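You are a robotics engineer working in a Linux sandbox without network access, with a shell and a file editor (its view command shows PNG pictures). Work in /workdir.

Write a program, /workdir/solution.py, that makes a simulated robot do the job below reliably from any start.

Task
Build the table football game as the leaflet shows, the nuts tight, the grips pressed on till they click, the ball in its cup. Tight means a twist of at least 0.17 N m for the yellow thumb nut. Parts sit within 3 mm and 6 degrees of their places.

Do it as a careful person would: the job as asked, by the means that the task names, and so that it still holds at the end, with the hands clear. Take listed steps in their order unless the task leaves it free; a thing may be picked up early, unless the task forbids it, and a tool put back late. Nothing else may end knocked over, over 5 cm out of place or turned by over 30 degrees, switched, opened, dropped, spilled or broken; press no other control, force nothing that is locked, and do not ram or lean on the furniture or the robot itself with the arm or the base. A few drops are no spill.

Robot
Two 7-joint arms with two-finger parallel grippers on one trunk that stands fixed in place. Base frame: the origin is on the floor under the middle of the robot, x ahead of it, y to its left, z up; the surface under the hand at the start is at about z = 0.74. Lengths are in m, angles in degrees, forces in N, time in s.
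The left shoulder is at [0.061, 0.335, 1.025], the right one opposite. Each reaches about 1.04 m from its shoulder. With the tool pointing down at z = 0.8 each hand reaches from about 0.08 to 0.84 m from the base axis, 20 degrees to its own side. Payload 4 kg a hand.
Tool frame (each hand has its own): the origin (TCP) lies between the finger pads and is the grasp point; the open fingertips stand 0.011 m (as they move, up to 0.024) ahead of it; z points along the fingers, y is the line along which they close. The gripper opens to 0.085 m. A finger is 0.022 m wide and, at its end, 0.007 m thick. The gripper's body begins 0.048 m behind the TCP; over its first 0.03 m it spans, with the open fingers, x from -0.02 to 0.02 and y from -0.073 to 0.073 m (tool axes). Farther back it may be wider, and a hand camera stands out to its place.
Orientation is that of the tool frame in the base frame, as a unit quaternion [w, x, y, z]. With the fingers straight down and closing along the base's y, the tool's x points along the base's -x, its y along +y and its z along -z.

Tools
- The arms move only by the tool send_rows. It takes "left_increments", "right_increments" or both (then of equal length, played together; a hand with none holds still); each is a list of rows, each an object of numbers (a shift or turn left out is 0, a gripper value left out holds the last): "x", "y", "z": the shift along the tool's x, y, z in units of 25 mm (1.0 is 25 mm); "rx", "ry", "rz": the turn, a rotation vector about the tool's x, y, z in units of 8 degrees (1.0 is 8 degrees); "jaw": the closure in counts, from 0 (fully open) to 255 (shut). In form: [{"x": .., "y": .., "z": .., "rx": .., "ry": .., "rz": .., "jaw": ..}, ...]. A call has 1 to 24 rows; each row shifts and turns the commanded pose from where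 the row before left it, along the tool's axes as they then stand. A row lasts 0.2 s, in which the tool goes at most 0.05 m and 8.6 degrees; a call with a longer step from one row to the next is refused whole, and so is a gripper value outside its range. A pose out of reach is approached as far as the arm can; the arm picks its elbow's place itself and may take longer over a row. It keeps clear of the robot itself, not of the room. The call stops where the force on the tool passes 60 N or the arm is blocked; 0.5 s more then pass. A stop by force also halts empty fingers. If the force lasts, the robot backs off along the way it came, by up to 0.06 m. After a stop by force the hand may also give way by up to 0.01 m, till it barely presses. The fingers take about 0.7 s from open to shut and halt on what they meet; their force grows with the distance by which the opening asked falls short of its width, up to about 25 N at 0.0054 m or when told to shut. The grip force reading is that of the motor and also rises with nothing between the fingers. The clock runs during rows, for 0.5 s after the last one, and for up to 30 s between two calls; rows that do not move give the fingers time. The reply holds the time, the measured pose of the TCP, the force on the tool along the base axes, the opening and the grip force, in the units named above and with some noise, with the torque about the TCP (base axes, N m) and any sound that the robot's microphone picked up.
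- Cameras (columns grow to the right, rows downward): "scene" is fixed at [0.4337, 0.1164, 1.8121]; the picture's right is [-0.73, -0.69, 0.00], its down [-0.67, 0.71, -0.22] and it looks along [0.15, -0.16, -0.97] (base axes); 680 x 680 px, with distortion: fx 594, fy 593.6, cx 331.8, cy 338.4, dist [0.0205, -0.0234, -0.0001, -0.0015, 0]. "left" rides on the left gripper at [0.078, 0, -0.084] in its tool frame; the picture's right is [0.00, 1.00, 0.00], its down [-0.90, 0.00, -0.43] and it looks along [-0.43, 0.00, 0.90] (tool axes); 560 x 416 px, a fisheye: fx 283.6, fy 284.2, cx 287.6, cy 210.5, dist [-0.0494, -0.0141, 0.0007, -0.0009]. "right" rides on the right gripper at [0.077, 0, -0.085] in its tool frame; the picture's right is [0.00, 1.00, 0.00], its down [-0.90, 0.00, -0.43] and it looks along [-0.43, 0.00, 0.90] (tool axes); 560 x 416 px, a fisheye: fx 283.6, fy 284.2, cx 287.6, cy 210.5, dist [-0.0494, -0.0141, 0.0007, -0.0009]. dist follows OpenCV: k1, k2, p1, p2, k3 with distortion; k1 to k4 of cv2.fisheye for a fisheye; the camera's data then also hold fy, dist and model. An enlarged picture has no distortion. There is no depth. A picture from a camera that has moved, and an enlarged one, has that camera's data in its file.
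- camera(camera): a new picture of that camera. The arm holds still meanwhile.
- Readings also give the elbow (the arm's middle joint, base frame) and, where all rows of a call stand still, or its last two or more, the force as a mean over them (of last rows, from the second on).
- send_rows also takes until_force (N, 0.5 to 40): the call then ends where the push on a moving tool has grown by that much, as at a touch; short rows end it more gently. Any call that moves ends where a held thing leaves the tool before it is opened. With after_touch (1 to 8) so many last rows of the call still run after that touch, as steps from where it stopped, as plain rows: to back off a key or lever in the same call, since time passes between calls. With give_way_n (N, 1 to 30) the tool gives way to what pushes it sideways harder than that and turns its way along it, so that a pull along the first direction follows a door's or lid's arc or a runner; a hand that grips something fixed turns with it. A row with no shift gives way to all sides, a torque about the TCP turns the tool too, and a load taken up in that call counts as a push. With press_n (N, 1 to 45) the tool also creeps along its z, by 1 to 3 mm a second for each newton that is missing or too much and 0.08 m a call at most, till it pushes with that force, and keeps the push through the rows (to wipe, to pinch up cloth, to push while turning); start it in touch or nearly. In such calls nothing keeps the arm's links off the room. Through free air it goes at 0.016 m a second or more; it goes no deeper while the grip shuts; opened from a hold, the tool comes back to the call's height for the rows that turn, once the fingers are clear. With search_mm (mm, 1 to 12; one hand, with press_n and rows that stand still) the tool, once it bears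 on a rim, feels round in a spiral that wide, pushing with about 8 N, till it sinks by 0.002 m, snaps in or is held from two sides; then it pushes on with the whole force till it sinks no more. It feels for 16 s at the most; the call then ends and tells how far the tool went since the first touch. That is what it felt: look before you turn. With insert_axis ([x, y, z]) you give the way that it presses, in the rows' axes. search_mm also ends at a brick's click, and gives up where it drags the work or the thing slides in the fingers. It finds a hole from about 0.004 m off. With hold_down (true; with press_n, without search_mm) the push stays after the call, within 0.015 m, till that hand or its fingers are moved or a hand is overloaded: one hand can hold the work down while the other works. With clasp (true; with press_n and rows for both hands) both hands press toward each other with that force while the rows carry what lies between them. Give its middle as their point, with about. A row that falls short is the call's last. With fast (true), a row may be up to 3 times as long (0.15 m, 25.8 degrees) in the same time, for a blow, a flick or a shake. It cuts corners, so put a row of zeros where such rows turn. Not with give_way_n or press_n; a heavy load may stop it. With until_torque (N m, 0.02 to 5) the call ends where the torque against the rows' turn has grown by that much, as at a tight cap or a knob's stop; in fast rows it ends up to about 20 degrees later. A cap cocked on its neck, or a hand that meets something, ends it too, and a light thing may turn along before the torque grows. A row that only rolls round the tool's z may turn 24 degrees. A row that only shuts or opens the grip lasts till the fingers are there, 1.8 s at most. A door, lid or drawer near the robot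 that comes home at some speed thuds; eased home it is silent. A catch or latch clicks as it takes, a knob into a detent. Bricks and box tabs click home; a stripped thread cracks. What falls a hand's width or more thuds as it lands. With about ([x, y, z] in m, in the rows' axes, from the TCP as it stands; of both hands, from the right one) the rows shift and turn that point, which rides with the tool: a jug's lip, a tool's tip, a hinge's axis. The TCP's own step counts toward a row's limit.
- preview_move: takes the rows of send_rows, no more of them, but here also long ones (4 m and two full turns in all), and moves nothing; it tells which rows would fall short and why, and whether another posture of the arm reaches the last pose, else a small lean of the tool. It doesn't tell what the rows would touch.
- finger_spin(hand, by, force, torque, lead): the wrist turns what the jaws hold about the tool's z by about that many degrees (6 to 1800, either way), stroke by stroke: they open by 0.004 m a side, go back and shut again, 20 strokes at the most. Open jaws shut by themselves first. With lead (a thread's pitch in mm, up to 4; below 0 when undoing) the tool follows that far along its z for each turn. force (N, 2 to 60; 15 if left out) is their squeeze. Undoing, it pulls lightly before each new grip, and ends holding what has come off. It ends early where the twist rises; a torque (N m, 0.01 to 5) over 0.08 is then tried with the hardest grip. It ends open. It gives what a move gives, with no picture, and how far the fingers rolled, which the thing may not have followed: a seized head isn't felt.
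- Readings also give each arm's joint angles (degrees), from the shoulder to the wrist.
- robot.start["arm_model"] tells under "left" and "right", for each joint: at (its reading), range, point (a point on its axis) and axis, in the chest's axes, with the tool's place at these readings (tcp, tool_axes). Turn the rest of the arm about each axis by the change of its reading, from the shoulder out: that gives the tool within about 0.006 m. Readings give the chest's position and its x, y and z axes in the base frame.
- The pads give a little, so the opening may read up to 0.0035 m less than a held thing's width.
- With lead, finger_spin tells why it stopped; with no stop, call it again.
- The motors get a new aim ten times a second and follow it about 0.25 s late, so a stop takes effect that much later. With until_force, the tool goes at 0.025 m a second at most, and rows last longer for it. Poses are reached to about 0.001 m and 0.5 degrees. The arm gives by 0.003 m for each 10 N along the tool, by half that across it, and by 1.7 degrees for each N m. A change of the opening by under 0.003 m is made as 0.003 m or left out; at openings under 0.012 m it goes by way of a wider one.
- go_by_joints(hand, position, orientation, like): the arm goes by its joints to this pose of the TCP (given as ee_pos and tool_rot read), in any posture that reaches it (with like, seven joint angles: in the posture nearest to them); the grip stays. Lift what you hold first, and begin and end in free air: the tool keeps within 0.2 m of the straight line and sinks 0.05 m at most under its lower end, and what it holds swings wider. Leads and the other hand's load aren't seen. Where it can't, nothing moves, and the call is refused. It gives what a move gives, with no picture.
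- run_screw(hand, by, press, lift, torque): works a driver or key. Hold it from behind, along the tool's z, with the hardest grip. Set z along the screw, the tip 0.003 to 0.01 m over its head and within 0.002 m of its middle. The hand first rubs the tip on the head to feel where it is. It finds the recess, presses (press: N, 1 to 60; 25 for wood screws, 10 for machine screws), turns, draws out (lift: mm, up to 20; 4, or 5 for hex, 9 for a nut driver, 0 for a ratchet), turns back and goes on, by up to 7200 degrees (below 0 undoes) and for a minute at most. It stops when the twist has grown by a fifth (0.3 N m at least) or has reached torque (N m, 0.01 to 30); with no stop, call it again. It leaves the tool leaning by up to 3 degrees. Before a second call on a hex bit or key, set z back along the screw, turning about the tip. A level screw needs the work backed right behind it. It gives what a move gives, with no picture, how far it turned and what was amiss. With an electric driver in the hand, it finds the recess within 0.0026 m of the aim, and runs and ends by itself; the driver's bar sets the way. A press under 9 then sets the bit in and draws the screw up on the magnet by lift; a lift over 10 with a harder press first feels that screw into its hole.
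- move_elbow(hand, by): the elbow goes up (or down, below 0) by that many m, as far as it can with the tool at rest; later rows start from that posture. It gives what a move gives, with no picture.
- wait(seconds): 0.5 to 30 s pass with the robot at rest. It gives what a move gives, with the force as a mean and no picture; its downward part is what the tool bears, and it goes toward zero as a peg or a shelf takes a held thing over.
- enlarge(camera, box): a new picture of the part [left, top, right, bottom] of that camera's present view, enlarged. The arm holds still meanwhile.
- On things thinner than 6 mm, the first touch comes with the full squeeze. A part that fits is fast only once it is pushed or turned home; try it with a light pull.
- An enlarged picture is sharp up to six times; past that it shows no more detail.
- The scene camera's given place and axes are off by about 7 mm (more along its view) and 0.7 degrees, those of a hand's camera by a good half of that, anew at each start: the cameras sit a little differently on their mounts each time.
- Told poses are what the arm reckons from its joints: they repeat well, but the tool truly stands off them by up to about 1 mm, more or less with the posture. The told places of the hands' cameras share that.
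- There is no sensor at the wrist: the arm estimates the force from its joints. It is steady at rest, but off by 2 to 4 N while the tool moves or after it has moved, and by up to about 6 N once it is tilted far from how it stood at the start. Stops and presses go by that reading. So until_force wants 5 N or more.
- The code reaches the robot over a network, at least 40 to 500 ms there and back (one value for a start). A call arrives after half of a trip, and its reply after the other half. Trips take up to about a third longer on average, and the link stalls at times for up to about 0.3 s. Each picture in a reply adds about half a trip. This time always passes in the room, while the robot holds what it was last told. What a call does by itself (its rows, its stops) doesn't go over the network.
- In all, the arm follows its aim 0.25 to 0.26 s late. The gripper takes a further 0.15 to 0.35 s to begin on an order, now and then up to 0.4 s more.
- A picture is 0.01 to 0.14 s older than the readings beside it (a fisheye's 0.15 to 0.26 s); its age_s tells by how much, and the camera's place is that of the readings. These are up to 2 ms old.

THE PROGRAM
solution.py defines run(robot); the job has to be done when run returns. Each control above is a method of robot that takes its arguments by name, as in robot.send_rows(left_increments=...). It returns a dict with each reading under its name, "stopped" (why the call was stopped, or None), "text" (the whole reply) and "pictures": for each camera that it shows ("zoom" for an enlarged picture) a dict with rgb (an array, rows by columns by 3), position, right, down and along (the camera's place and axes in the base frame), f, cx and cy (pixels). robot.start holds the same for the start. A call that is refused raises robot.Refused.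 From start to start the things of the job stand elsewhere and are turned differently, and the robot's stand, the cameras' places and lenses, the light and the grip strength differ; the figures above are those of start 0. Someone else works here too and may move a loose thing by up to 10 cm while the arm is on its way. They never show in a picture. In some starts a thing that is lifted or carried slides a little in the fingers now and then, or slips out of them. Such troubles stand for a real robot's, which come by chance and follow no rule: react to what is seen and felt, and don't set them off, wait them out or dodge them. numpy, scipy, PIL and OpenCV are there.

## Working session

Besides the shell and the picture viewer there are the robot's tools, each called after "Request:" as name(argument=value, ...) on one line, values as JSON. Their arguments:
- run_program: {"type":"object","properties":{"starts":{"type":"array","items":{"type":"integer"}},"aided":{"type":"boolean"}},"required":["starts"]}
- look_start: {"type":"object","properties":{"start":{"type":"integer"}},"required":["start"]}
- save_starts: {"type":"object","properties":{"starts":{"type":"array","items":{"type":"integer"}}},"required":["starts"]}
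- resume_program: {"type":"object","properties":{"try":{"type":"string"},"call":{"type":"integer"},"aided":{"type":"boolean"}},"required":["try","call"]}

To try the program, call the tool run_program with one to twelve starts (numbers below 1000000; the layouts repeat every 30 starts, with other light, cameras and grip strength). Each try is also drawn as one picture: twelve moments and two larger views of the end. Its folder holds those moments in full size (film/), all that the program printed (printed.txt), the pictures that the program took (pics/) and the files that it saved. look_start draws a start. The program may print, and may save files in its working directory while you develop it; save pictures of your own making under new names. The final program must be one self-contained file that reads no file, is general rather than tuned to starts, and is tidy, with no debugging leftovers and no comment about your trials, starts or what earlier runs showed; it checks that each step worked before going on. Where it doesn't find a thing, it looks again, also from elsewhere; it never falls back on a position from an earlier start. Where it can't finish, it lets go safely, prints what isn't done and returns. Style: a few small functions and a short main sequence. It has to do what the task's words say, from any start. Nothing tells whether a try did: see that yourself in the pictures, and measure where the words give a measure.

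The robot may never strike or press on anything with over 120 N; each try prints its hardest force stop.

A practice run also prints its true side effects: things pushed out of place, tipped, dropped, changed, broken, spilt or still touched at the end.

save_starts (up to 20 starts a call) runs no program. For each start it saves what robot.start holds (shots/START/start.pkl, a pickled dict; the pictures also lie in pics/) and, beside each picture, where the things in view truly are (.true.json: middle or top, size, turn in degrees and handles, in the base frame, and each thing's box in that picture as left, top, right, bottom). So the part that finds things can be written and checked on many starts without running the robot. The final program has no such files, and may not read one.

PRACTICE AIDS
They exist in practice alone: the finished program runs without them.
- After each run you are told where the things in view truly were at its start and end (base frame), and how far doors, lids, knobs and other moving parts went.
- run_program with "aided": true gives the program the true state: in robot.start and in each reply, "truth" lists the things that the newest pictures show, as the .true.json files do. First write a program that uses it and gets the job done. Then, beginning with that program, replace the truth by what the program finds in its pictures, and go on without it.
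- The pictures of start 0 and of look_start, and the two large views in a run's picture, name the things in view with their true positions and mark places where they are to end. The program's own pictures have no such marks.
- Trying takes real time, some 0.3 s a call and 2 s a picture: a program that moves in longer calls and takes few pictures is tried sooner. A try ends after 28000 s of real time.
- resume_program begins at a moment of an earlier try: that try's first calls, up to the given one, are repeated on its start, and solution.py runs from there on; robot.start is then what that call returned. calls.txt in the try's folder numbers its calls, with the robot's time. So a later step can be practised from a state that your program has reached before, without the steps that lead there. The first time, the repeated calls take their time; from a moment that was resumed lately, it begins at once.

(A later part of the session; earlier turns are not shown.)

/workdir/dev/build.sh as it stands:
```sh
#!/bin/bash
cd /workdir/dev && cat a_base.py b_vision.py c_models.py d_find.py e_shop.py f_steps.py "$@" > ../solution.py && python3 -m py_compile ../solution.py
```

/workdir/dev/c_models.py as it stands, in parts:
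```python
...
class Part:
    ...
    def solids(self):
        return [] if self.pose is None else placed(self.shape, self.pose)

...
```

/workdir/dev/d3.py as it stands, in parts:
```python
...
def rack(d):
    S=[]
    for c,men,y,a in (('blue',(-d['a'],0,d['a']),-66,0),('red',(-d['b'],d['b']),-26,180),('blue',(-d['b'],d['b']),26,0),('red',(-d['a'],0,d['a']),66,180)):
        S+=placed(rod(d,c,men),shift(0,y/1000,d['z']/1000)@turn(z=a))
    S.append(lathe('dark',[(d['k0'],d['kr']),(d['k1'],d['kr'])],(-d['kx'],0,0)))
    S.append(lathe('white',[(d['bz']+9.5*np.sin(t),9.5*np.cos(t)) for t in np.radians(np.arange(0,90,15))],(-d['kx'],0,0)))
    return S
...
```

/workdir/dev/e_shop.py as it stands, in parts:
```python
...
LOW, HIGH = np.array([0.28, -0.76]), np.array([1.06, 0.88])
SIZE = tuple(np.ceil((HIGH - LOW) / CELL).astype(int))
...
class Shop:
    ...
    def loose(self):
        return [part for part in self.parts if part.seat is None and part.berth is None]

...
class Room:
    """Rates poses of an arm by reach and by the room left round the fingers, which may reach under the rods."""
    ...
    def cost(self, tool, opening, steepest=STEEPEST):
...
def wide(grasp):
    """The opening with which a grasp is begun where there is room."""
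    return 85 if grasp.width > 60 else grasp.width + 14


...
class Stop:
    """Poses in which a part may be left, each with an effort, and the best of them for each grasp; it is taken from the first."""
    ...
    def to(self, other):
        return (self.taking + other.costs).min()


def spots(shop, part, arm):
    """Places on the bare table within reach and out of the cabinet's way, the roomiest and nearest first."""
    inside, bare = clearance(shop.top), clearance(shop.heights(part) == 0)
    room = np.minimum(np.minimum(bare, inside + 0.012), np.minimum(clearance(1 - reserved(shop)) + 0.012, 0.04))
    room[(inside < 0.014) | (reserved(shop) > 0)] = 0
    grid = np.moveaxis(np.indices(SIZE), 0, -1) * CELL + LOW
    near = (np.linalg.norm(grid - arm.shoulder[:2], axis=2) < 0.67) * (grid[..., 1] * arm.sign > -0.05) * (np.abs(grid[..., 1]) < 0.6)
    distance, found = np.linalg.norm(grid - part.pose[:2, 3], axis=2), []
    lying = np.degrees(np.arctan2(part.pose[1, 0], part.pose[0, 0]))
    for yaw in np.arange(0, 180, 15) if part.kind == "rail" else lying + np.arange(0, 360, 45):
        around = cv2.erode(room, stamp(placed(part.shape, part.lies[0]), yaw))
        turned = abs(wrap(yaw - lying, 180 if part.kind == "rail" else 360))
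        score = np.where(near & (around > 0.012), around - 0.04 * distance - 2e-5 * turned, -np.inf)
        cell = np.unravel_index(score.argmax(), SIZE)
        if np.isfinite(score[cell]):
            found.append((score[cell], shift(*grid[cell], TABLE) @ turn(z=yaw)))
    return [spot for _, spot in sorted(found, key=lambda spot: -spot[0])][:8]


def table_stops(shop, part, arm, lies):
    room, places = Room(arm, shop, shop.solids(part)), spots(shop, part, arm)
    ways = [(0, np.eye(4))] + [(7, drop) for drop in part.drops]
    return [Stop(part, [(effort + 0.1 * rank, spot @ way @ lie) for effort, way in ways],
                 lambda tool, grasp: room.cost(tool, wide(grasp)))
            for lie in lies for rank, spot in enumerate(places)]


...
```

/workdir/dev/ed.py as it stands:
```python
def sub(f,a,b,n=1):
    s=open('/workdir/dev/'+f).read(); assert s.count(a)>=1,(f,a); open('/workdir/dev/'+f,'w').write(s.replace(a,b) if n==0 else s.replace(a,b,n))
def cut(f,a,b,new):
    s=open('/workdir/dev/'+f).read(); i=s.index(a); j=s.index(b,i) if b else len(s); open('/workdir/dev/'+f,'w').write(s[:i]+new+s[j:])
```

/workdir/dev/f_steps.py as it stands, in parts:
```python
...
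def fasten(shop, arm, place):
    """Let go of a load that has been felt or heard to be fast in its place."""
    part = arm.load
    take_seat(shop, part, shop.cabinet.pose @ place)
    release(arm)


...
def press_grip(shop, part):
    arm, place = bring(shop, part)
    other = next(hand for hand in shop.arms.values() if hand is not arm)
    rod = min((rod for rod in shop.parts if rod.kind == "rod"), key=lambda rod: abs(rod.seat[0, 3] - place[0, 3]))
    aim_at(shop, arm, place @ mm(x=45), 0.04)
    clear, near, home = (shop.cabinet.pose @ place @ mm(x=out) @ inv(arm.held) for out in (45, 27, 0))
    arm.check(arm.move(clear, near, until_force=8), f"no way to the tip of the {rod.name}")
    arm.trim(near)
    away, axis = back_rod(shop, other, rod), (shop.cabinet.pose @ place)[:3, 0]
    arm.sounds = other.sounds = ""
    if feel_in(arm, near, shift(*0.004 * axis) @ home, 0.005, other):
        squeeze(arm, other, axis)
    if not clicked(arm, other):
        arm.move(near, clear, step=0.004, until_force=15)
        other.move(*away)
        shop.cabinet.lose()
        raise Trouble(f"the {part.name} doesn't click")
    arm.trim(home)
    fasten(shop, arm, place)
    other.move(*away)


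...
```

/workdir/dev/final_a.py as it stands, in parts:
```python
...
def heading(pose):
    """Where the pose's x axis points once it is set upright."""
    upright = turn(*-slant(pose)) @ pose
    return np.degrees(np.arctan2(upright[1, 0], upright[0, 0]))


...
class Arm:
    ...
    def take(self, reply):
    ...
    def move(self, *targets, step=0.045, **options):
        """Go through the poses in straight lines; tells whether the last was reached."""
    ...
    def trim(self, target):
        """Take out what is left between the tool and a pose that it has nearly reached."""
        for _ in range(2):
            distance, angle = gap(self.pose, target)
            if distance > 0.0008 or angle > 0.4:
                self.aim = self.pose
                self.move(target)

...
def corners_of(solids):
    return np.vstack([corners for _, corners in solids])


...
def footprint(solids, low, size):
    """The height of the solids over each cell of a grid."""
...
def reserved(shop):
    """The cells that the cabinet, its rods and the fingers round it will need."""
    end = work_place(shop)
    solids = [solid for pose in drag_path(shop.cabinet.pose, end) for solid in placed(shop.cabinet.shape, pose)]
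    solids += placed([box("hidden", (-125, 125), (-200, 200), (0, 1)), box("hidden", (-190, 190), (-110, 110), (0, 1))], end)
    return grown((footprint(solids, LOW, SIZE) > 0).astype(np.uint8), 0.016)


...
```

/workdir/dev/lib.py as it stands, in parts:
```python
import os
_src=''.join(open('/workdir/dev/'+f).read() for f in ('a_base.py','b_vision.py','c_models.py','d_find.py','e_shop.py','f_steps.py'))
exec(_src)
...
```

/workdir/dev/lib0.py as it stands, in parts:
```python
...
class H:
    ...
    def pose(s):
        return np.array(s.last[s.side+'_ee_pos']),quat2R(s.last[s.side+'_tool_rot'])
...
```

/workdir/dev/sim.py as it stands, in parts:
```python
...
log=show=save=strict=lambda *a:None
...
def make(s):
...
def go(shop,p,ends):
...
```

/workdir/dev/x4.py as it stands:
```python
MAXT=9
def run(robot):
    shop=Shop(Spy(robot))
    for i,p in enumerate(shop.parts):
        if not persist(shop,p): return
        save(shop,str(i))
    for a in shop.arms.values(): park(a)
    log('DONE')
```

```bash
cd /workdir; grep -B4 -A1 -m1 TROUBLE runs/040_start174/log.txt | cut -c1-220; grep -E "route blue goal" runs/040_start174/log.txt | cut -c1-200; cat dev/sim.py; python3 - <<'E'
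import re,glob
for d in sorted(glob.glob('/workdir/runs/040_*')):
    T=open(d+'/log.txt').read()
    print(d[-8:],[(n.split()[-1],round(float(x)),round(float(y))) for n,x,y in re.findall(r'route (.*?) (?:left|right) \S+ \S+ \[.*?\] \[(\S+) (\S+) 7[4-7]\S+ .*?\]',T)])
E
```

```text
#239 t553 seated red goal 0.9856 [-0.49  0.36 -0.18] [ 0.1   0.32 -0.13]
#239 t553 STATE 0
#239 t553 route blue goal right 2.751 61 [799.5 -392.8 793.2 y-8.2 s15.0] [510.9 118.3 805.2 y-89.9 s15.0] True
#242 t559 inspect blue goal 0.6386 0.4261 [815.6 -395.3 740.0 y171.7] (0.0004947,0.1585)
#245 t567 TROUBLE no way down to the blue goal (the hand fell short)
#269 t606 review cabinet 0.5308
#239 t553 route blue goal right 2.751 61 [799.5 -392.8 793.2 y-8.2 s15.0] [510.9 118.3 805.2 y-89.9 s15.0] True
#277 t626 route blue goal right 2.777 61 [806.7 -451.7 793.2 y-1.9 s15.0] [510.9 118.3 805.2 y-89.9 s15.0] True
# offline planner check: sim.py layouts...
import pickle,glob,sys,json,time
for f in 'a_base b_vision c_models d_find e_shop f_steps'.split(): exec(open('/workdir/dev/'+f+'.py').read())
log=show=save=strict=lambda *a:None
class R: pass
def make(s):
    r=R(); r.start=pickle.load(open('/workdir/shots/%d/start.pkl'%s,'rb'));shop=Shop(r)
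    T=[]
    for f in glob.glob('/workdir/shots/%d/pics/*.true.json'%s):
        t=json.load(open(f));t=t['things'] if isinstance(t,dict) else t
        T+=[x for x in t if not any(x['name']==y['name'] and np.allclose(x['centre'],y['centre'],atol=.003) for y in T)]
    edge=0.45 if s in(6,12,16) else 0.40
    g=np.moveaxis(np.indices(SIZE),0,-1)*CELL+LOW;shop.top=((g[...,0]>edge)&(np.abs(g[...,1])<.7)).astype('u1')
    for x in T:
        n=x['name'];P=shift(*x['centre'][:2],TABLE)
        if 'cabinet' in n: shop.cabinet.pose=P@turn(z=x['yaw'])@mm(y=15)
        elif 'ball' in n: shop.rack.pose=P@mm(102)
        else:
            p=next((p for p in shop.loose() if p.pose is None and p.name==n.replace('rod grip','grip')),None)
            if p: p.pose=P@turn(z=x['yaw']+{'bar':90,'grip':-90}.get(p.kind,0))@p.lies[0]
    rng=np.random.default_rng(s)
    if shop.rack.pose is None: shop.rack.pose=shift(.68,.37,TABLE)
    for p in shop.loose():
        while p.pose is None:
            P=shift(rng.uniform(edge+.04,edge+.44),rng.uniform(-.5,-.15),TABLE)@turn(z=rng.uniform(0,360))@p.lies[0]
            if not (grown(shop.heights(),.025)*footprint(placed(p.shape,P),LOW,SIZE)).any(): p.pose=P
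    return shop
def go(shop,p,ends):
    out=''
    for _ in range(5):
        leg=route(shop,p,ends)
        if leg is None: raise Trouble('no way '+p.name)
        arm,g,a,b,last=leg
        out+='%s%d/%d%s'%('' if arm.side==p.side else '!',round(steepness(a@g.tool)),round(steepness(b@g.tool)),'w%d'%g.width if p.kind=='goal' else '')+('' if last else '>')
        p.pose=b
        if not last and corners_of(p.solids())[:,2].min()>TABLE+.002:
            out+='D';p.pose=shift(z=-.007)@b if p.kind!='rail' else shift(*b[:2,3],TABLE)@turn(z=np.degrees(np.arctan2(b[1,0],b[0,0])))@p.lies[0]
        if last: return out
if __name__=='__main__':
  for s in map(int,sys.argv[1:]):
    t=time.time();shop=make(s);o=[]
    try:
        ko=reserved(shop)
        for p in sorted(shop.loose(), key=lambda part: -corners_of(part.shape)[:, 2].max()):
            if (ko*footprint(p.solids(),LOW,SIZE)).any(): o.append('clr:'+p.kind+go(shop,p,lambda arm: table_stops(shop,p,arm,p.lies[:1])))
        shop.cabinet.pose=shift(.009,-.004 if s%2 else .004)@work_place(shop)@turn(z=3 if s%4<2 else -3);o.append('| y%d'%heading(shop.cabinet.pose))
        for p in shop.parts:
            if p.berth is not None: p.pose,p.berth=shop.rack.pose@p.berth,None;shop.stock()
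            o.append(p.kind+go(shop,p,lambda arm: seating(shop,p,arm)))
            assert take_seat(shop,p,p.pose)
            if p.kind=='grip':
                rod=min((r for r in shop.parts if r.kind=='rod'),key=lambda r:abs(r.seat[0,3]-p.seat[0,3]));arm=shop.arms['left']
                room,home=Room(arm,shop,shop.solids(shop.cabinet)),shop.cabinet.pose@rod.seat
                c=min(room.cost(home@mm(x=-20)@g.tool,0) for g in pinches([(-123,0,0)],0,10,rolls=(-35,-25,25,35),leans=(0,)) if (home@g.tool)[1,2]<0);o.append('b%.1f'%c)
    except Trouble as e: o.append('FAIL '+str(e))
    print(s,'%ds'%(time.time()-t),' '.join(x for x in o if not(x.endswith('0/0') and x[-4].isalpha()) and not x.endswith('goal0/0w61') and not x in('b0.8','b0.9')),flush=True)
start174 [('grip', 718, -323), ('nut', 704, -240), ('rail', 474, 372), ('rail', 644, 580), ('grip', 711, -241)]
start175 [('nut', 582, -304), ('nut', 646, -306), ('rail', 492, 440), ('rail', 442, 264), ('nut', 717, -410)]
start176 [('nut', 716, -382), ('rail', 474, 278), ('rail', 612, 486), ('goal', 717, -478)]
start177 [('grip', 474, -411), ('grip', 470, -484), ('rail', 448, 294), ('rail', 532, 552), ('nut', 727, -349), ('nut', 727, -349)]
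start178 [('goal', 670, -413), ('grip', 678, -278), ('nut', 560, -298), ('rail', 554, 546), ('rail', 490, 538), ('nut', 714, -400)]
start179 [('goal', 467, -332), ('grip', 714, -256), ('nut', 654, -294), ('rail', 450, 276), ('rail', 706, 480)]
start180 [('rail', 492, 390), ('rail', 442, 264), ('nut', 723, -421)]
start181 [('nut', 600, -306), ('rail', 450, 346), ('rail', 706, 530), ('nut', 717, -396)]
start182 [('grip', 714, -236), ('grip', 722, -236), ('nut', 704, -458), ('rail', 472, 348), ('rail', 542, 602), ('goal', 574, -383), ('nut', 721, -363), ('nut', 721, -354)]
start183 [('goal', 556, -440), ('nut', 512, -518), ('nut', 640, -486), ('rail', 452, 520), ('rail', 452, 520), ('rail', 592, 544), ('nut', 687, -382)]
start184 [('grip', 554, -360), ('grip', 474, -400), ('grip', 554, -427), ('grip', 705, -469), ('nut', 454, -458), ('nut', 720, -398), ('rail', 448, 472), ('rail', 544, 656), ('nut', 664, -345)]
start185 [('nut', 538, -306), ('rail', 474, 354), ('rail', 556, 602)]
```

```bash
cd /workdir/dev; python3 - <<'E'
from ed import *
sub('e_shop.py','''"""Places on the bare table within reach and out of the cabinet's way, the roomiest and nearest first."""''','''"""Places on the bare table within reach and out of the cabinet's way; roomy, near ones well back from the edge come first."""''')
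sub('e_shop.py','''    distance, found = np.linalg.norm(grid - part.pose[:2, 3], axis=2), []
''','''    merit, found = 0.2 * np.minimum(inside, 0.13) - 0.04 * np.linalg.norm(grid - part.pose[:2, 3], axis=2), []
''')
sub('e_shop.py','around - 0.04 * distance - 2e-5 * turned','around + merit - 2e-5 * turned')
sub('f_steps.py','''    arm.trim(home)
    fasten(shop, arm, place)
    other.move(*away)
''','''    other.move(*away)
    arm.take(other.reply)
    arm.trim(home)
    fasten(shop, arm, place)
''')
E
(python3 sim.py $(seq 0 2 29) > s1.txt 2>&1 &) ; timeout 570 python3 sim.py $(seq 1 2 29) > s2.txt 2>&1; cat s1.txt s2.txt | cut -c1-220
```

```text
Traceback (most recent call last):
  File "/workdir/dev/sim.py", line 41, in <module>
    t=time.time();shop=make(s);o=[]
                       ~~~~^^^
  File "/workdir/dev/sim.py", line 26, in make
    if not (grown(shop.heights(),.025)*footprint(placed(p.shape,P),LOW,SIZE)).any(): p.pose=P
                  ~~~~~~~~~~~~^^
  File "<string>", line 34, in heights
TypeError: '>=' not supported between instances of 'float' and 'NoneType'
Traceback (most recent call last):
  File "/workdir/dev/sim.py", line 41, in <module>
    t=time.time();shop=make(s);o=[]
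                       ~~~~^^^
  File "/workdir/dev/sim.py", line 26, in make
    if not (grown(shop.heights(),.025)*footprint(placed(p.shape,P),LOW,SIZE)).any(): p.pose=P
                  ~~~~~~~~~~~~^^
  File "<string>", line 34, in heights
TypeError: '>=' not supported between instances of 'float' and 'NoneType'
```

```bash
cd /workdir/dev; sed -i "s/;shop=Shop(r)$/;shop=Shop(r);shop.backdrop=np.zeros(SIZE,'f4')/" sim.py; (timeout 1500 python3 sim.py $(seq 0 2 29) > s1.txt 2>&1 &) ; timeout 1500 python3 sim.py $(seq 1 2 29) > s2.txt 2>&1; sleep 20; cat s1.txt s2.txt | cut -c1-200
```

```text
Still running in the background as job /tmp/bash_jobs.1000/bf3e93620efc (pid 13481).
```

```bash
cd /workdir/dev; cat s1.txt s2.txt | wc -l; grep -hE "FAIL|Error" s1.txt s2.txt | cut -c1-250; cat s1.txt s2.txt | cut -c1-130 | head -8
```

```text
30
12 35s clr:goal0/0w42 clr:rail0/30 | y-87 goal15/15w42 FAIL no way top rail
0 44s | y-87 goal30/30w61>0/0w61 nut15/15>0/0 nut15/15>0/0 grip15/15 grip15/15
2 36s | y-93 nut15/15>0/0 grip15/15
4 58s clr:grip15/15 | y-87 goal15/15w42 nut15/15>0/0 nut15/15>0/0 grip15/15
6 40s clr:goal0/0w42 | y-93 nut15/15>0/0 nut15/15>0/0 b1.0 grip15/15
8 27s | y-87 goal30/30w61>0/0w61 grip15/15 bar15/15
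10 47s | y-93 nut15/15>0/0 nut15/15>0/0 grip15/15
12 35s clr:goal0/0w42 clr:rail0/30 | y-87 goal15/15w42 FAIL no way top rail
14 43s clr:goal0/0w74 clr:goal0/0w42 | y-93 nut15/15>0/0 nut15/15>0/0 grip15/15
```

```bash
cd /workdir/dev; grep -hE "rail" s1.txt s2.txt | cut -c1-120; cat > q22.py <<'E'
import sys;sys.argv=sys.argv[:1]
exec(open('/workdir/dev/sim.py').read())
np.set_printoptions(suppress=True,precision=2,linewidth=200)
shop=make(12);ko=reserved(shop)
print('rack',shop.rack.pose[:2,3])
for p in sorted(shop.loose(), key=lambda part: -corners_of(part.shape)[:, 2].max()):
    if (ko*footprint(p.solids(),LOW,SIZE)).any():
        if p.kind=='rail':
            arm=shop.arms['left'];room=Room(arm,shop,shop.solids(p));start=Stop(p,[(0,p.pose)],lambda t,g:room.cost(t,wide(g)))
            print(p.pose[:2,3],[(*(s[:2,3]*1000).round().tolist(),round(heading(s)),round(float(start.to(t)),1)) for s,t in zip(spots(shop,p,arm),table_stops(shop,p,arm,p.lies[:1]))])
        print(p.name,go(shop,p,lambda arm: table_stops(shop,p,arm,p.lies[:1])),p.pose[:3,3])
E
python3 q22.py
```

```text
12 35s clr:goal0/0w42 clr:rail0/30 | y-87 goal15/15w42 FAIL no way top rail
24 47s clr:goal0/0w74 clr:rail30/30 | y93 goal15/15w61 nut15/15>0/0 grip15/15>0/0 grip15/15
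rack [0.72 0.41]
red goal 0/0w42 [ 0.72 -0.39  0.74]
red score bar 0/0 [ 0.6  -0.42  0.74]
blue score bar 0/0 [ 0.63 -0.48  0.74]
red grip 0/0 [ 0.62 -0.32  0.75]
red grip 0/0 [ 0.7  -0.52  0.75]
blue grip 0/0 [ 0.54 -0.31  0.75]
[0.51 0.09] [(590.0, 546.0, 45, 0.1), (614.0, 548.0, 30, 0.2), (626.0, 546.0, 15, 0.3), (630.0, 546.0, 0, 0.4), (568.0, 534.0, 60, 0.5), (542.0, 470.0, 90, 0.7), (554.0, 522.0, 75, 0.7), (682.0, 582.0, 165, 0.8)]
top rail 0/0 [0.59 0.55 0.75]
[0.57 0.12] [(584.0, 500.0, 45, 8.1)]
top rail 0/30 [0.58 0.5  0.77]
```

```bash
cd /workdir/dev; python3 - <<'E'
from ed import *
sub('e_shop.py','''"""Places on the bare table within reach and out of the cabinet's way; roomy, near ones well back from the edge come first."""''','''"""Places on the bare table within reach and out of the cabinet's way, the best first.

    Good ones are roomy, near and, for small things that could bounce off the table, well back from its edge.
    """''')
sub('e_shop.py','''    merit, found = 0.2 * np.minimum(inside, 0.13) - 0.04 * np.linalg.norm(grid - part.pose[:2, 3], axis=2), []
''','''    merit = 0.2 * np.minimum(inside, 0.13) * (part.kind != "rail") - 0.04 * np.linalg.norm(grid - part.pose[:2, 3], axis=2)
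''')
sub('e_shop.py','''    lying = np.degrees(np.arctan2(part.pose[1, 0], part.pose[0, 0]))
''','''    lying, found = np.degrees(np.arctan2(part.pose[1, 0], part.pose[0, 0])), []
''')
E
(python3 sim.py 12 6 16 > s1.txt 2>&1 &); python3 sim.py 24 9 18 | cut -c1-150; sleep 5; cut -c1-150 s1.txt; ./build.sh dbg.py x4.py
```

```text
24 46s clr:goal0/0w74 clr:rail30/30 | y93 goal15/15w61 nut15/15>0/0 grip15/15>0/0 grip15/15
9 39s clr:goal0/0w42 | y93 nut15/15>0/0 nut15/15>0/0 grip15/15
18 54s | y87 goal15/15w74>0/0w61 nut15/15>0/0 grip15/15
12 45s clr:goal0/0w42 | y-87 goal15/15w42 nut15/15>0/0 grip15/15
6 37s clr:goal0/0w42 | y-93 nut15/15>0/0 nut15/15>0/0 b1.0 grip15/15
16 52s | y-87 goal30/30w42>0/0w61 nut15/15>0/0 grip15/15 grip15/15
```

Request:
run_program(starts=[186,187,188,189,190,191,192,193,194,195,196,197])

```text
start 186: the program ran to its end; ended at 2417 s after 775 calls; force stops 0; side effects: none; picture: runs/041_start186/film.png
truly, at the start (base frame, m): football cabinet middle [0.741, 0.033, 0.784], turned -94.0 degrees; red defence rod middle [0.713, 0.334, 0.783], turned -90.0 degrees; blue attack rod middle [0.736, 0.294, 0.783], turned 90.0 degrees; red attack rod middle [0.713, 0.426, 0.783], turned -90.0 degrees; blue defence rod middle [0.736, 0.386, 0.783], turned 90.0 degrees; red goal middle [0.651, -0.214, 0.766], turned 101.0 degrees; red score bar middle [0.567, -0.205, 0.757], turned -4.0 degrees; top rail middle [0.503, 0.027, 0.746], turned -92.0 degrees; blue goal middle [0.669, -0.463, 0.766], turned -161.0 degrees; blue score bar middle [0.544, -0.442, 0.757], turned 52.0 degrees; top rail middle [0.595, 0.107, 0.746], turned -88.0 degrees; small ball middle [0.623, 0.36, 0.795], turned -90.0 degrees; red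 rod grip middle [0.764, -0.314, 0.749], turned -89.0 degrees; blue rod grip middle [0.76, -0.237, 0.749], turned 57.0 degrees; red rod grip middle [0.688, -0.295, 0.749], turned -77.0 degrees; blue rod grip middle [0.588, -0.322, 0.749], turned 109.0 degrees
truly, at the end (base frame, m): football cabinet middle [0.531, -0.058, 0.784], turned -91.0 degrees; red defence rod middle [0.536, 0.041, 0.786], turned -91.0 degrees; blue attack rod middle [0.558, -0.025, 0.786], turned 89.0 degrees; red attack rod middle [0.535, -0.091, 0.786], turned -91.0 degrees; blue defence rod middle [0.558, -0.157, 0.786], turned 89.0 degrees; red goal middle [0.548, 0.099, 0.778], turned 89.0 degrees; red score bar middle [0.549, 0.088, 0.821], turned -91.0 degrees; top rail middle [0.46, -0.057, 0.81], turned -91.0 degrees; blue goal middle [0.543, -0.215, 0.778], turned -91.0 degrees; blue score bar middle [0.544, -0.204, 0.821], turned 89.0 degrees; top rail middle [0.631, -0.06, 0.81], turned -91.0 degrees; small ball middle [0.439, -0.057, 0.795], turned -91.0 degrees; red rod grip middle [0.408, -0.09, 0.798], turned -91.0 degrees; blue rod grip middle [0.685, -0.027, 0.798], turned 89.0 degrees; red rod grip middle [0.41, 0.043, 0.798], turned -91.0 degrees; blue rod grip middle [0.684, -0.159, 0.798], turned 89.0 degrees
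red goal: the top rail slipped out of the fingers

start 187: the program ran to its end; ended at 2694 s after 888 calls; force stops 0; side effects: none; picture: runs/041_start187/film.png
truly, at the start (base frame, m): football cabinet middle [0.723, 0.069, 0.784], turned -100.0 degrees; red defence rod middle [0.663, 0.334, 0.783], turned -90.0 degrees; blue attack rod middle [0.686, 0.294, 0.783], turned 90.0 degrees; red attack rod middle [0.663, 0.426, 0.783], turned -90.0 degrees; blue defence rod middle [0.686, 0.386, 0.783], turned 90.0 degrees; red goal middle [0.718, -0.386, 0.766], turned -46.0 degrees; red score bar middle [0.495, -0.196, 0.757], turned 6.0 degrees; top rail middle [0.466, 0.062, 0.746], turned 87.0 degrees; blue goal middle [0.587, -0.461, 0.766], turned 24.0 degrees; blue score bar middle [0.535, -0.143, 0.757], turned 4.0 degrees; top rail middle [0.528, 0.113, 0.746], turned -93.0 degrees; small ball middle [0.573, 0.36, 0.795], turned -90.0 degrees; red rod grip middle [0.788, -0.286, 0.749], turned -109.0 degrees; blue rod grip middle [0.658, -0.289, 0.749], turned 71.0 degrees; red rod grip middle [0.565, -0.304, 0.749], turned -104.0 degrees; blue rod grip middle [0.469, -0.305, 0.749], turned 81.0 degrees
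truly, at the end (base frame, m): football cabinet middle [0.497, -0.057, 0.784], turned -91.0 degrees; red defence rod middle [0.502, 0.042, 0.786], turned -91.0 degrees; blue attack rod middle [0.525, -0.024, 0.786], turned 89.0 degrees; red attack rod middle [0.5, -0.09, 0.786], turned -91.0 degrees; blue defence rod middle [0.522, -0.156, 0.786], turned 89.0 degrees; red goal middle [0.515, 0.1, 0.778], turned 89.0 degrees; red score bar middle [0.514, 0.09, 0.821], turned -91.0 degrees; top rail middle [0.426, -0.055, 0.81], turned 89.0 degrees; blue goal middle [0.509, -0.214, 0.778], turned -91.0 degrees; blue score bar middle [0.509, -0.203, 0.821], turned -91.0 degrees; top rail middle [0.599, -0.059, 0.81], turned -91.0 degrees; small ball middle [0.405, -0.055, 0.795], turned -90.0 degrees; red rod grip middle [0.374, -0.089, 0.798], turned -91.0 degrees; blue rod grip middle [0.648, -0.158, 0.798], turned 89.0 degrees; red rod grip middle [0.376, 0.043, 0.798], turned -91.0 degrees; blue rod grip middle [0.651, -0.026, 0.798], turned 89.0 degrees
top rail: the top rail doesn't go in

start 188: the program ran to its end; ended at 2456 s after 862 calls; force stops 0; side effects: none; picture: runs/041_start188/film.png
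truly, at the start (base frame, m): football cabinet middle [0.715, 0.151, 0.784], turned -68.0 degrees; red defence rod middle [0.664, 0.434, 0.783], turned -90.0 degrees; blue attack rod middle [0.686, 0.394, 0.783], turned 90.0 degrees; red attack rod middle [0.664, 0.526, 0.783], turned -90.0 degrees; blue defence rod middle [0.686, 0.486, 0.783], turned 90.0 degrees; red goal middle [0.593, -0.119, 0.766], turned 159.0 degrees; red score bar middle [0.651, -0.407, 0.757], turned 31.0 degrees; top rail middle [0.462, 0.201, 0.746], turned 89.0 degrees; blue goal middle [0.848, -0.182, 0.766], turned 149.0 degrees; blue score bar middle [0.819, -0.31, 0.757], turned 71.0 degrees; top rail middle [0.518, 0.179, 0.746], turned -92.0 degrees; small ball middle [0.573, 0.46, 0.795], turned -90.0 degrees; red rod grip middle [0.726, -0.111, 0.749], turned -127.0 degrees; blue rod grip middle [0.733, -0.193, 0.749], turned 103.0 degrees; red rod grip middle [0.474, -0.142, 0.749], turned -118.0 degrees; blue rod grip middle [0.545, -0.22, 0.749], turned 119.0 degrees
truly, at the end (base frame, m): football cabinet middle [0.497, -0.051, 0.784], turned -90.0 degrees; red defence rod middle [0.499, 0.048, 0.786], turned -90.0 degrees; blue attack rod middle [0.523, -0.018, 0.786], turned 90.0 degrees; red attack rod middle [0.5, -0.084, 0.786], turned -89.0 degrees; blue defence rod middle [0.525, -0.15, 0.786], turned 91.0 degrees; red goal middle [0.511, 0.107, 0.778], turned 90.0 degrees; red score bar middle [0.511, 0.095, 0.821], turned 90.0 degrees; top rail middle [0.425, -0.051, 0.81], turned 90.0 degrees; blue goal middle [0.512, -0.208, 0.778], turned -90.0 degrees; blue score bar middle [0.513, -0.197, 0.821], turned 90.0 degrees; top rail middle [0.598, -0.051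, 0.81], turned -90.0 degrees; small ball middle [0.405, -0.052, 0.795], turned -90.0 degrees; red rod grip middle [0.374, -0.085, 0.798], turned -89.0 degrees; blue rod grip middle [0.651, -0.148, 0.798], turned 91.0 degrees; red rod grip middle [0.373, 0.047, 0.798], turned -90.0 degrees; blue rod grip middle [0.65, -0.017, 0.798], turned 90.0 degrees
red goal: the top rail slipped out of the fingers

start 189: the program ran to its end; ended at 2571 s after 813 calls; force stops 0; side effects: none; picture: runs/041_start189/film.png
truly, at the start (base frame, m): football cabinet middle [0.718, 0.027, 0.784], turned 83.0 degrees; red defence rod middle [0.663, 0.284, 0.783], turned -90.0 degrees; blue attack rod middle [0.686, 0.244, 0.783], turned 90.0 degrees; red attack rod middle [0.663, 0.376, 0.783], turned -90.0 degrees; blue defence rod middle [0.686, 0.336, 0.783], turned 90.0 degrees; red goal middle [0.568, -0.246, 0.766], turned 99.0 degrees; red score bar middle [0.477, -0.23, 0.757], turned -22.0 degrees; top rail middle [0.452, 0.021, 0.746], turned 88.0 degrees; blue goal middle [0.772, -0.241, 0.766], turned 163.0 degrees; blue score bar middle [0.505, -0.491, 0.757], turned 99.0 degrees; top rail middle [0.508, 0.0, 0.746], turned -89.0 degrees; small ball middle [0.573, 0.31, 0.795], turned -90.0 degrees; red rod grip middle [0.716, -0.347, 0.749], turned -97.0 degrees; blue rod grip middle [0.664, -0.247, 0.749], turned 83.0 degrees; red rod grip middle [0.629, -0.34, 0.749], turned -64.0 degrees; blue rod grip middle [0.477, -0.327, 0.749], turned 72.0 degrees
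truly, at the end (base frame, m): football cabinet middle [0.527, -0.059, 0.784], turned 88.0 degrees; red defence rod middle [0.521, -0.158, 0.786], turned 88.0 degrees; blue attack rod middle [0.5, -0.091, 0.786], turned -92.0 degrees; red attack rod middle [0.524, -0.026, 0.786], turned 89.0 degrees; blue defence rod middle [0.502, 0.041, 0.786], turned -91.0 degrees; red goal middle [0.507, -0.215, 0.778], turned -92.0 degrees; red score bar middle [0.508, -0.204, 0.821], turned -92.0 degrees; top rail middle [0.427, -0.057, 0.81], turned 88.0 degrees; blue goal middle [0.518, 0.099, 0.778], turned 88.0 degrees; blue score bar middle [0.517, 0.088, 0.821], turned 88.0 degrees; top rail middle [0.598, -0.06, 0.81], turned -92.0 degrees; small ball middle [0.62, -0.061, 0.795], turned -92.0 degrees; red rod grip middle [0.648, -0.161, 0.798], turned 88.0 degrees; blue rod grip middle [0.376, 0.044, 0.798], turned -91.0 degrees; red rod grip middle [0.65, -0.029, 0.798], turned 89.0 degrees; blue rod grip middle [0.373, -0.087, 0.798], turned -92.0 degrees
red goal: the fingers missed the thumb nut

start 190: the program ran to its end; ended at 2471 s after 799 calls; force stops 0; side effects: none; picture: runs/041_start190/film.png
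truly, at the start (base frame, m): football cabinet middle [0.679, -0.041, 0.784], turned -91.0 degrees; red defence rod middle [0.663, 0.234, 0.783], turned -90.0 degrees; blue attack rod middle [0.686, 0.194, 0.783], turned 90.0 degrees; red attack rod middle [0.663, 0.326, 0.783], turned -90.0 degrees; blue defence rod middle [0.686, 0.286, 0.783], turned 90.0 degrees; red goal middle [0.611, -0.31, 0.766], turned 68.0 degrees; red score bar middle [0.553, -0.569, 0.757], turned 69.0 degrees; top rail middle [0.449, -0.042, 0.746], turned -87.0 degrees; blue goal middle [0.776, -0.311, 0.766], turned -158.0 degrees; blue score bar middle [0.488, -0.273, 0.757], turned 0.0 degrees; top rail middle [0.511, -0.047, 0.746], turned -87.0 degrees; small ball middle [0.573, 0.26, 0.795], turned -90.0 degrees; red rod grip middle [0.759, -0.404, 0.749], turned -101.0 degrees; blue rod grip middle [0.651, -0.389, 0.749], turned 92.0 degrees; red rod grip middle [0.592, -0.448, 0.749], turned -107.0 degrees; blue rod grip middle [0.55, -0.384, 0.749], turned 80.0 degrees
truly, at the end (base frame, m): football cabinet middle [0.5, -0.06, 0.784], turned -91.0 degrees; red defence rod middle [0.507, 0.039, 0.786], turned -91.0 degrees; blue attack rod middle [0.528, -0.028, 0.786], turned 89.0 degrees; red attack rod middle [0.502, -0.093, 0.786], turned -91.0 degrees; blue defence rod middle [0.525, -0.159, 0.786], turned 89.0 degrees; red goal middle [0.519, 0.097, 0.778], turned 89.0 degrees; red score bar middle [0.519, 0.086, 0.821], turned 89.0 degrees; top rail middle [0.429, -0.058, 0.81], turned -91.0 degrees; blue goal middle [0.511, -0.217, 0.778], turned -91.0 degrees; blue score bar middle [0.511, -0.207, 0.821], turned -91.0 degrees; top rail middle [0.601, -0.063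, 0.81], turned -91.0 degrees; small ball middle [0.408, -0.058, 0.795], turned -91.0 degrees; red rod grip middle [0.376, -0.091, 0.798], turned -91.0 degrees; blue rod grip middle [0.652, -0.162, 0.798], turned 89.0 degrees; red rod grip middle [0.381, 0.042, 0.798], turned -91.0 degrees; blue rod grip middle [0.654, -0.031, 0.798], turned 89.0 degrees
thumb nut: the thumb nut misses its stud

start 191: the program ran to its end; ended at 2363 s after 806 calls; force stops 0; side effects: none; picture: runs/041_start191/film.png
truly, at the start (base frame, m): football cabinet middle [0.706, 0.058, 0.784], turned -92.0 degrees; red defence rod middle [0.663, 0.334, 0.783], turned -90.0 degrees; blue attack rod middle [0.686, 0.294, 0.783], turned 90.0 degrees; red attack rod middle [0.663, 0.426, 0.783], turned -90.0 degrees; blue defence rod middle [0.686, 0.386, 0.783], turned 90.0 degrees; red goal middle [0.561, -0.234, 0.766], turned 111.0 degrees; red score bar middle [0.796, -0.167, 0.757], turned -84.0 degrees; top rail middle [0.47, 0.149, 0.746], turned 90.0 degrees; blue goal middle [0.876, -0.351, 0.766], turned -85.0 degrees; blue score bar middle [0.46, -0.1, 0.757], turned 172.0 degrees; top rail middle [0.521, 0.013, 0.746], turned -96.0 degrees; small ball middle [0.573, 0.36, 0.795], turned -90.0 degrees; red rod grip middle [0.711, -0.32, 0.749], turned -72.0 degrees; blue rod grip middle [0.661, -0.183, 0.749], turned 117.0 degrees; red rod grip middle [0.459, -0.211, 0.749], turned -81.0 degrees; blue rod grip middle [0.589, -0.331, 0.749], turned 81.0 degrees
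truly, at the end (base frame, m): football cabinet middle [0.497, -0.055, 0.784], turned -91.0 degrees; red defence rod middle [0.503, 0.044, 0.786], turned -91.0 degrees; blue attack rod middle [0.525, -0.022, 0.786], turned 88.0 degrees; red attack rod middle [0.5, -0.088, 0.786], turned -91.0 degrees; blue defence rod middle [0.521, -0.154, 0.786], turned 88.0 degrees; red goal middle [0.516, 0.102, 0.778], turned 89.0 degrees; red score bar middle [0.515, 0.09, 0.821], turned -92.0 degrees; top rail middle [0.426, -0.053, 0.81], turned 89.0 degrees; blue goal middle [0.508, -0.213, 0.778], turned -91.0 degrees; blue score bar middle [0.508, -0.202, 0.821], turned 89.0 degrees; top rail middle [0.598, -0.058, 0.81], turned -92.0 degrees; small ball middle [0.405, -0.053, 0.795], turned -91.0 degrees; red rod grip middle [0.373, -0.085, 0.798], turned -91.0 degrees; blue rod grip middle [0.651, -0.026, 0.798], turned 88.0 degrees; red rod grip middle [0.377, 0.046, 0.798], turned -91.0 degrees; blue rod grip middle [0.648, -0.158, 0.798], turned 88.0 degrees
thumb nut: the fingers missed the thumb nut

start 192: the program ran to its end; ended at 2721 s after 992 calls; force stops 0; side effects: none; picture: runs/041_start192/film.png
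truly, at the start (base frame, m): football cabinet middle [0.717, 0.118, 0.784], turned -86.0 degrees; red defence rod middle [0.713, 0.384, 0.783], turned -90.0 degrees; blue attack rod middle [0.736, 0.344, 0.783], turned 90.0 degrees; red attack rod middle [0.713, 0.476, 0.783], turned -90.0 degrees; blue defence rod middle [0.736, 0.436, 0.783], turned 90.0 degrees; red goal middle [0.716, -0.128, 0.766], turned 90.0 degrees; red score bar middle [0.51, -0.135, 0.757], turned 3.0 degrees; top rail middle [0.506, 0.092, 0.746], turned -84.0 degrees; blue goal middle [0.854, -0.187, 0.766], turned 84.0 degrees; blue score bar middle [0.557, -0.115, 0.757], turned 177.0 degrees; top rail middle [0.567, 0.124, 0.746], turned -88.0 degrees; small ball middle [0.623, 0.41, 0.795], turned -90.0 degrees; red rod grip middle [0.727, -0.195, 0.749], turned -69.0 degrees; blue rod grip middle [0.718, -0.255, 0.749], turned 110.0 degrees; red rod grip middle [0.635, -0.238, 0.749], turned -120.0 degrees; blue rod grip middle [0.56, -0.268, 0.749], turned 85.0 degrees
truly, at the end (base frame, m): football cabinet middle [0.532, -0.05, 0.784], turned -90.0 degrees; red defence rod middle [0.535, 0.048, 0.786], turned -90.0 degrees; blue attack rod middle [0.559, -0.017, 0.786], turned 90.0 degrees; red attack rod middle [0.535, -0.084, 0.786], turned -89.0 degrees; blue defence rod middle [0.558, -0.149, 0.786], turned 91.0 degrees; red goal middle [0.546, 0.107, 0.778], turned 90.0 degrees; red score bar middle [0.546, 0.096, 0.821], turned -90.0 degrees; top rail middle [0.461, -0.052, 0.81], turned -90.0 degrees; blue goal middle [0.548, -0.207, 0.778], turned -90.0 degrees; blue score bar middle [0.547, -0.196, 0.821], turned 90.0 degrees; top rail middle [0.632, -0.05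, 0.81], turned -90.0 degrees; small ball middle [0.439, -0.052, 0.795], turned -90.0 degrees; red rod grip middle [0.408, -0.085, 0.798], turned -89.0 degrees; blue rod grip middle [0.685, -0.148, 0.798], turned 91.0 degrees; red rod grip middle [0.408, 0.048, 0.798], turned -90.0 degrees; blue rod grip middle [0.685, -0.017, 0.798], turned 90.0 degrees
blue goal: the blue goal doesn't go in
blue goal: the blue goal slipped out of the fingers

start 193: the program ran to its end; ended at 2442 s after 794 calls; force stops 0; side effects: none; picture: runs/041_start193/film.png
truly, at the start (base frame, m): football cabinet middle [0.783, -0.005, 0.784], turned 88.0 degrees; red defence rod middle [0.663, 0.284, 0.783], turned -90.0 degrees; blue attack rod middle [0.686, 0.244, 0.783], turned 90.0 degrees; red attack rod middle [0.663, 0.376, 0.783], turned -90.0 degrees; blue defence rod middle [0.686, 0.336, 0.783], turned 90.0 degrees; red goal middle [0.674, -0.253, 0.766], turned 18.0 degrees; red score bar middle [0.658, -0.443, 0.757], turned -169.0 degrees; top rail middle [0.475, 0.052, 0.746], turned -93.0 degrees; blue goal middle [0.579, -0.12, 0.766], turned 113.0 degrees; blue score bar middle [0.558, -0.238, 0.757], turned -31.0 degrees; top rail middle [0.513, 0.01, 0.746], turned -90.0 degrees; small ball middle [0.573, 0.31, 0.795], turned -90.0 degrees; red rod grip middle [0.721, -0.332, 0.749], turned -71.0 degrees; blue rod grip middle [0.636, -0.332, 0.749], turned 83.0 degrees; red rod grip middle [0.552, -0.337, 0.749], turned -115.0 degrees; blue rod grip middle [0.523, -0.404, 0.749], turned 75.0 degrees
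truly, at the end (base frame, m): football cabinet middle [0.528, -0.057, 0.784], turned 88.0 degrees; red defence rod middle [0.523, -0.156, 0.786], turned 88.0 degrees; blue attack rod middle [0.501, -0.09, 0.786], turned -92.0 degrees; red attack rod middle [0.526, -0.025, 0.786], turned 89.0 degrees; blue defence rod middle [0.506, 0.042, 0.786], turned -92.0 degrees; red goal middle [0.509, -0.214, 0.778], turned -91.0 degrees; red score bar middle [0.509, -0.203, 0.821], turned -92.0 degrees; top rail middle [0.428, -0.054, 0.81], turned -92.0 degrees; blue goal middle [0.518, 0.101, 0.778], turned 88.0 degrees; blue score bar middle [0.517, 0.089, 0.821], turned -92.0 degrees; top rail middle [0.6, -0.058, 0.81], turned -92.0 degrees; small ball middle [0.622, -0.061, 0.795], turned -92.0 degrees; red rod grip middle [0.649, -0.16, 0.798], turned 88.0 degrees; blue rod grip middle [0.38, 0.046, 0.798], turned -92.0 degrees; red rod grip middle [0.653, -0.027, 0.798], turned 89.0 degrees; blue rod grip middle [0.375, -0.086, 0.798], turned -92.0 degrees

start 194: the program ran to its end; ended at 2537 s after 788 calls; force stops 0; side effects: none; picture: runs/041_start194/film.png
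truly, at the start (base frame, m): football cabinet middle [0.691, 0.052, 0.784], turned -91.0 degrees; red defence rod middle [0.663, 0.334, 0.783], turned -90.0 degrees; blue attack rod middle [0.686, 0.294, 0.783], turned 90.0 degrees; red attack rod middle [0.663, 0.426, 0.783], turned -90.0 degrees; blue defence rod middle [0.686, 0.386, 0.783], turned 90.0 degrees; red goal middle [0.61, -0.22, 0.766], turned -36.0 degrees; red score bar middle [0.632, -0.462, 0.757], turned 5.0 degrees; top rail middle [0.46, 0.073, 0.746], turned -93.0 degrees; blue goal middle [0.766, -0.188, 0.766], turned -70.0 degrees; blue score bar middle [0.531, -0.169, 0.757], turned 2.0 degrees; top rail middle [0.555, 0.059, 0.746], turned -89.0 degrees; small ball middle [0.573, 0.36, 0.795], turned -90.0 degrees; red rod grip middle [0.708, -0.308, 0.749], turned -86.0 degrees; blue rod grip middle [0.634, -0.321, 0.749], turned 88.0 degrees; red rod grip middle [0.55, -0.31, 0.749], turned -96.0 degrees; blue rod grip middle [0.552, -0.364, 0.749], turned 118.0 degrees
truly, at the end (base frame, m): football cabinet middle [0.496, -0.057, 0.784], turned -90.0 degrees; red defence rod middle [0.501, 0.042, 0.786], turned -90.0 degrees; blue attack rod middle [0.524, -0.024, 0.786], turned 89.0 degrees; red attack rod middle [0.5, -0.09, 0.786], turned -90.0 degrees; blue defence rod middle [0.523, -0.156, 0.786], turned 90.0 degrees; red goal middle [0.512, 0.101, 0.778], turned 89.0 degrees; red score bar middle [0.513, 0.09, 0.821], turned 90.0 degrees; top rail middle [0.425, -0.056, 0.81], turned -90.0 degrees; blue goal middle [0.51, -0.214, 0.778], turned -90.0 degrees; blue score bar middle [0.51, -0.202, 0.821], turned -90.0 degrees; top rail middle [0.598, -0.058, 0.81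], turned -90.0 degrees; small ball middle [0.403, -0.057, 0.795], turned -91.0 degrees; red rod grip middle [0.373, -0.09, 0.798], turned -90.0 degrees; blue rod grip middle [0.649, -0.157, 0.798], turned 90.0 degrees; red rod grip middle [0.375, 0.043, 0.798], turned -90.0 degrees; blue rod grip middle [0.65, -0.025, 0.798], turned 89.0 degrees

start 195: the program ran to its end; ended at 2363 s after 787 calls; force stops 0; side effects: none; picture: runs/041_start195/film.png
truly, at the start (base frame, m): football cabinet middle [0.733, 0.076, 0.784], turned -100.0 degrees; red defence rod middle [0.663, 0.334, 0.783], turned -90.0 degrees; blue attack rod middle [0.686, 0.294, 0.783], turned 90.0 degrees; red attack rod middle [0.663, 0.426, 0.783], turned -90.0 degrees; blue defence rod middle [0.686, 0.386, 0.783], turned 90.0 degrees; red goal middle [0.711, -0.224, 0.766], turned -12.0 degrees; red score bar middle [0.473, -0.191, 0.757], turned -22.0 degrees; top rail middle [0.451, 0.076, 0.746], turned -87.0 degrees; blue goal middle [0.674, -0.381, 0.766], turned -3.0 degrees; blue score bar middle [0.543, -0.199, 0.757], turned 7.0 degrees; top rail middle [0.566, 0.052, 0.746], turned 91.0 degrees; small ball middle [0.573, 0.36, 0.795], turned -90.0 degrees; red rod grip middle [0.605, -0.222, 0.749], turned -98.0 degrees; blue rod grip middle [0.682, -0.302, 0.749], turned 107.0 degrees; red rod grip middle [0.561, -0.319, 0.749], turned -115.0 degrees; blue rod grip middle [0.488, -0.33, 0.749], turned 93.0 degrees
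truly, at the end (base frame, m): football cabinet middle [0.498, -0.054, 0.784], turned -91.0 degrees; red defence rod middle [0.503, 0.045, 0.786], turned -91.0 degrees; blue attack rod middle [0.526, -0.021, 0.786], turned 89.0 degrees; red attack rod middle [0.501, -0.087, 0.786], turned -90.0 degrees; blue defence rod middle [0.524, -0.153, 0.786], turned 90.0 degrees; red goal middle [0.515, 0.104, 0.778], turned 89.0 degrees; red score bar middle [0.515, 0.093, 0.821], turned -91.0 degrees; top rail middle [0.427, -0.053, 0.81], turned -91.0 degrees; blue goal middle [0.511, -0.212, 0.778], turned -91.0 degrees; blue score bar middle [0.512, -0.199, 0.821], turned -91.0 degrees; top rail middle [0.599, -0.055, 0.81], turned 89.0 degrees; small ball middle [0.406, -0.053, 0.795], turned -90.0 degrees; red rod grip middle [0.377, 0.047, 0.798], turned -91.0 degrees; blue rod grip middle [0.651, -0.154, 0.798], turned 90.0 degrees; red rod grip middle [0.375, -0.086, 0.798], turned -90.0 degrees; blue rod grip middle [0.652, -0.022, 0.798], turned 89.0 degrees

start 196: the program ran to its end; ended at 2408 s after 758 calls; force stops 0; side effects: none; picture: runs/041_start196/film.png
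truly, at the start (base frame, m): football cabinet middle [0.78, 0.023, 0.784], turned -85.0 degrees; red defence rod middle [0.713, 0.334, 0.783], turned -90.0 degrees; blue attack rod middle [0.736, 0.294, 0.783], turned 90.0 degrees; red attack rod middle [0.713, 0.426, 0.783], turned -90.0 degrees; blue defence rod middle [0.736, 0.386, 0.783], turned 90.0 degrees; red goal middle [0.703, -0.445, 0.766], turned -114.0 degrees; red score bar middle [0.543, -0.194, 0.757], turned 2.0 degrees; top rail middle [0.533, 0.066, 0.746], turned -90.0 degrees; blue goal middle [0.863, -0.25, 0.766], turned 129.0 degrees; blue score bar middle [0.593, -0.196, 0.757], turned 16.0 degrees; top rail middle [0.585, 0.101, 0.746], turned -86.0 degrees; small ball middle [0.623, 0.36, 0.795], turned -90.0 degrees; red rod grip middle [0.764, -0.214, 0.749], turned -90.0 degrees; blue rod grip middle [0.706, -0.321, 0.749], turned 57.0 degrees; red rod grip middle [0.597, -0.288, 0.749], turned -91.0 degrees; blue rod grip middle [0.514, -0.314, 0.749], turned 95.0 degrees
truly, at the end (base frame, m): football cabinet middle [0.535, -0.054, 0.784], turned -89.0 degrees; red defence rod middle [0.537, 0.043, 0.786], turned -89.0 degrees; blue attack rod middle [0.561, -0.021, 0.786], turned 91.0 degrees; red attack rod middle [0.539, -0.087, 0.786], turned -89.0 degrees; blue defence rod middle [0.564, -0.152, 0.786], turned 91.0 degrees; red goal middle [0.547, 0.103, 0.778], turned 91.0 degrees; red score bar middle [0.547, 0.093, 0.821], turned -89.0 degrees; top rail middle [0.464, -0.056, 0.81], turned -89.0 degrees; blue goal middle [0.553, -0.211, 0.778], turned -89.0 degrees; blue score bar middle [0.553, -0.2, 0.821], turned -89.0 degrees; top rail middle [0.636, -0.053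, 0.81], turned -89.0 degrees; small ball middle [0.443, -0.056, 0.795], turned -89.0 degrees; red rod grip middle [0.413, -0.089, 0.798], turned -89.0 degrees; blue rod grip middle [0.69, -0.149, 0.798], turned 91.0 degrees; red rod grip middle [0.41, 0.042, 0.798], turned -89.0 degrees; blue rod grip middle [0.688, -0.018, 0.798], turned 91.0 degrees

start 197: the program ran to its end; ended at 2383 s after 790 calls; force stops 0; side effects: none; picture: runs/041_start197/film.png
truly, at the start (base frame, m): football cabinet middle [0.756, 0.083, 0.784], turned 93.0 degrees; red defence rod middle [0.663, 0.334, 0.783], turned -90.0 degrees; blue attack rod middle [0.686, 0.294, 0.783], turned 90.0 degrees; red attack rod middle [0.663, 0.426, 0.783], turned -90.0 degrees; blue defence rod middle [0.686, 0.386, 0.783], turned 90.0 degrees; red goal middle [0.536, -0.388, 0.766], turned -95.0 degrees; red score bar middle [0.533, -0.197, 0.757], turned 8.0 degrees; top rail middle [0.579, 0.115, 0.746], turned -82.0 degrees; blue goal middle [0.684, -0.21, 0.766], turned -71.0 degrees; blue score bar middle [0.853, -0.185, 0.757], turned 157.0 degrees; top rail middle [0.467, 0.387, 0.746], turned -92.0 degrees; small ball middle [0.573, 0.36, 0.795], turned -90.0 degrees; red rod grip middle [0.709, -0.289, 0.749], turned -72.0 degrees; blue rod grip middle [0.632, -0.294, 0.749], turned 87.0 degrees; red rod grip middle [0.472, -0.216, 0.749], turned -79.0 degrees; blue rod grip middle [0.503, -0.298, 0.749], turned 74.0 degrees
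truly, at the end (base frame, m): football cabinet middle [0.527, -0.054, 0.784], turned 90.0 degrees; red defence rod middle [0.522, -0.151, 0.786], turned 90.0 degrees; blue attack rod middle [0.5, -0.088, 0.786], turned -90.0 degrees; red attack rod middle [0.524, -0.022, 0.786], turned 90.0 degrees; blue defence rod middle [0.5, 0.045, 0.786], turned -90.0 degrees; red goal middle [0.512, -0.212, 0.778], turned -90.0 degrees; red score bar middle [0.512, -0.2, 0.821], turned -90.0 degrees; top rail middle [0.598, -0.054, 0.81], turned -90.0 degrees; blue goal middle [0.513, 0.103, 0.778], turned 90.0 degrees; blue score bar middle [0.513, 0.092, 0.821], turned 90.0 degrees; top rail middle [0.426, -0.054, 0.81], turned -90.0 degrees; small ball middle [0.621, -0.055, 0.795], turned -90.0 degrees; red rod grip middle [0.649, -0.153, 0.798], turned 90.0 degrees; blue rod grip middle [0.373, 0.045, 0.798], turned -90.0 degrees; red rod grip middle [0.651, -0.022, 0.798], turned 90.0 degrees; blue rod grip middle [0.373, -0.087, 0.798], turned -90.0 degrees
red goal: no way down to the red goal (stopped in row 3 (right hand): the force on the tool changed by as much as was asked)
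```

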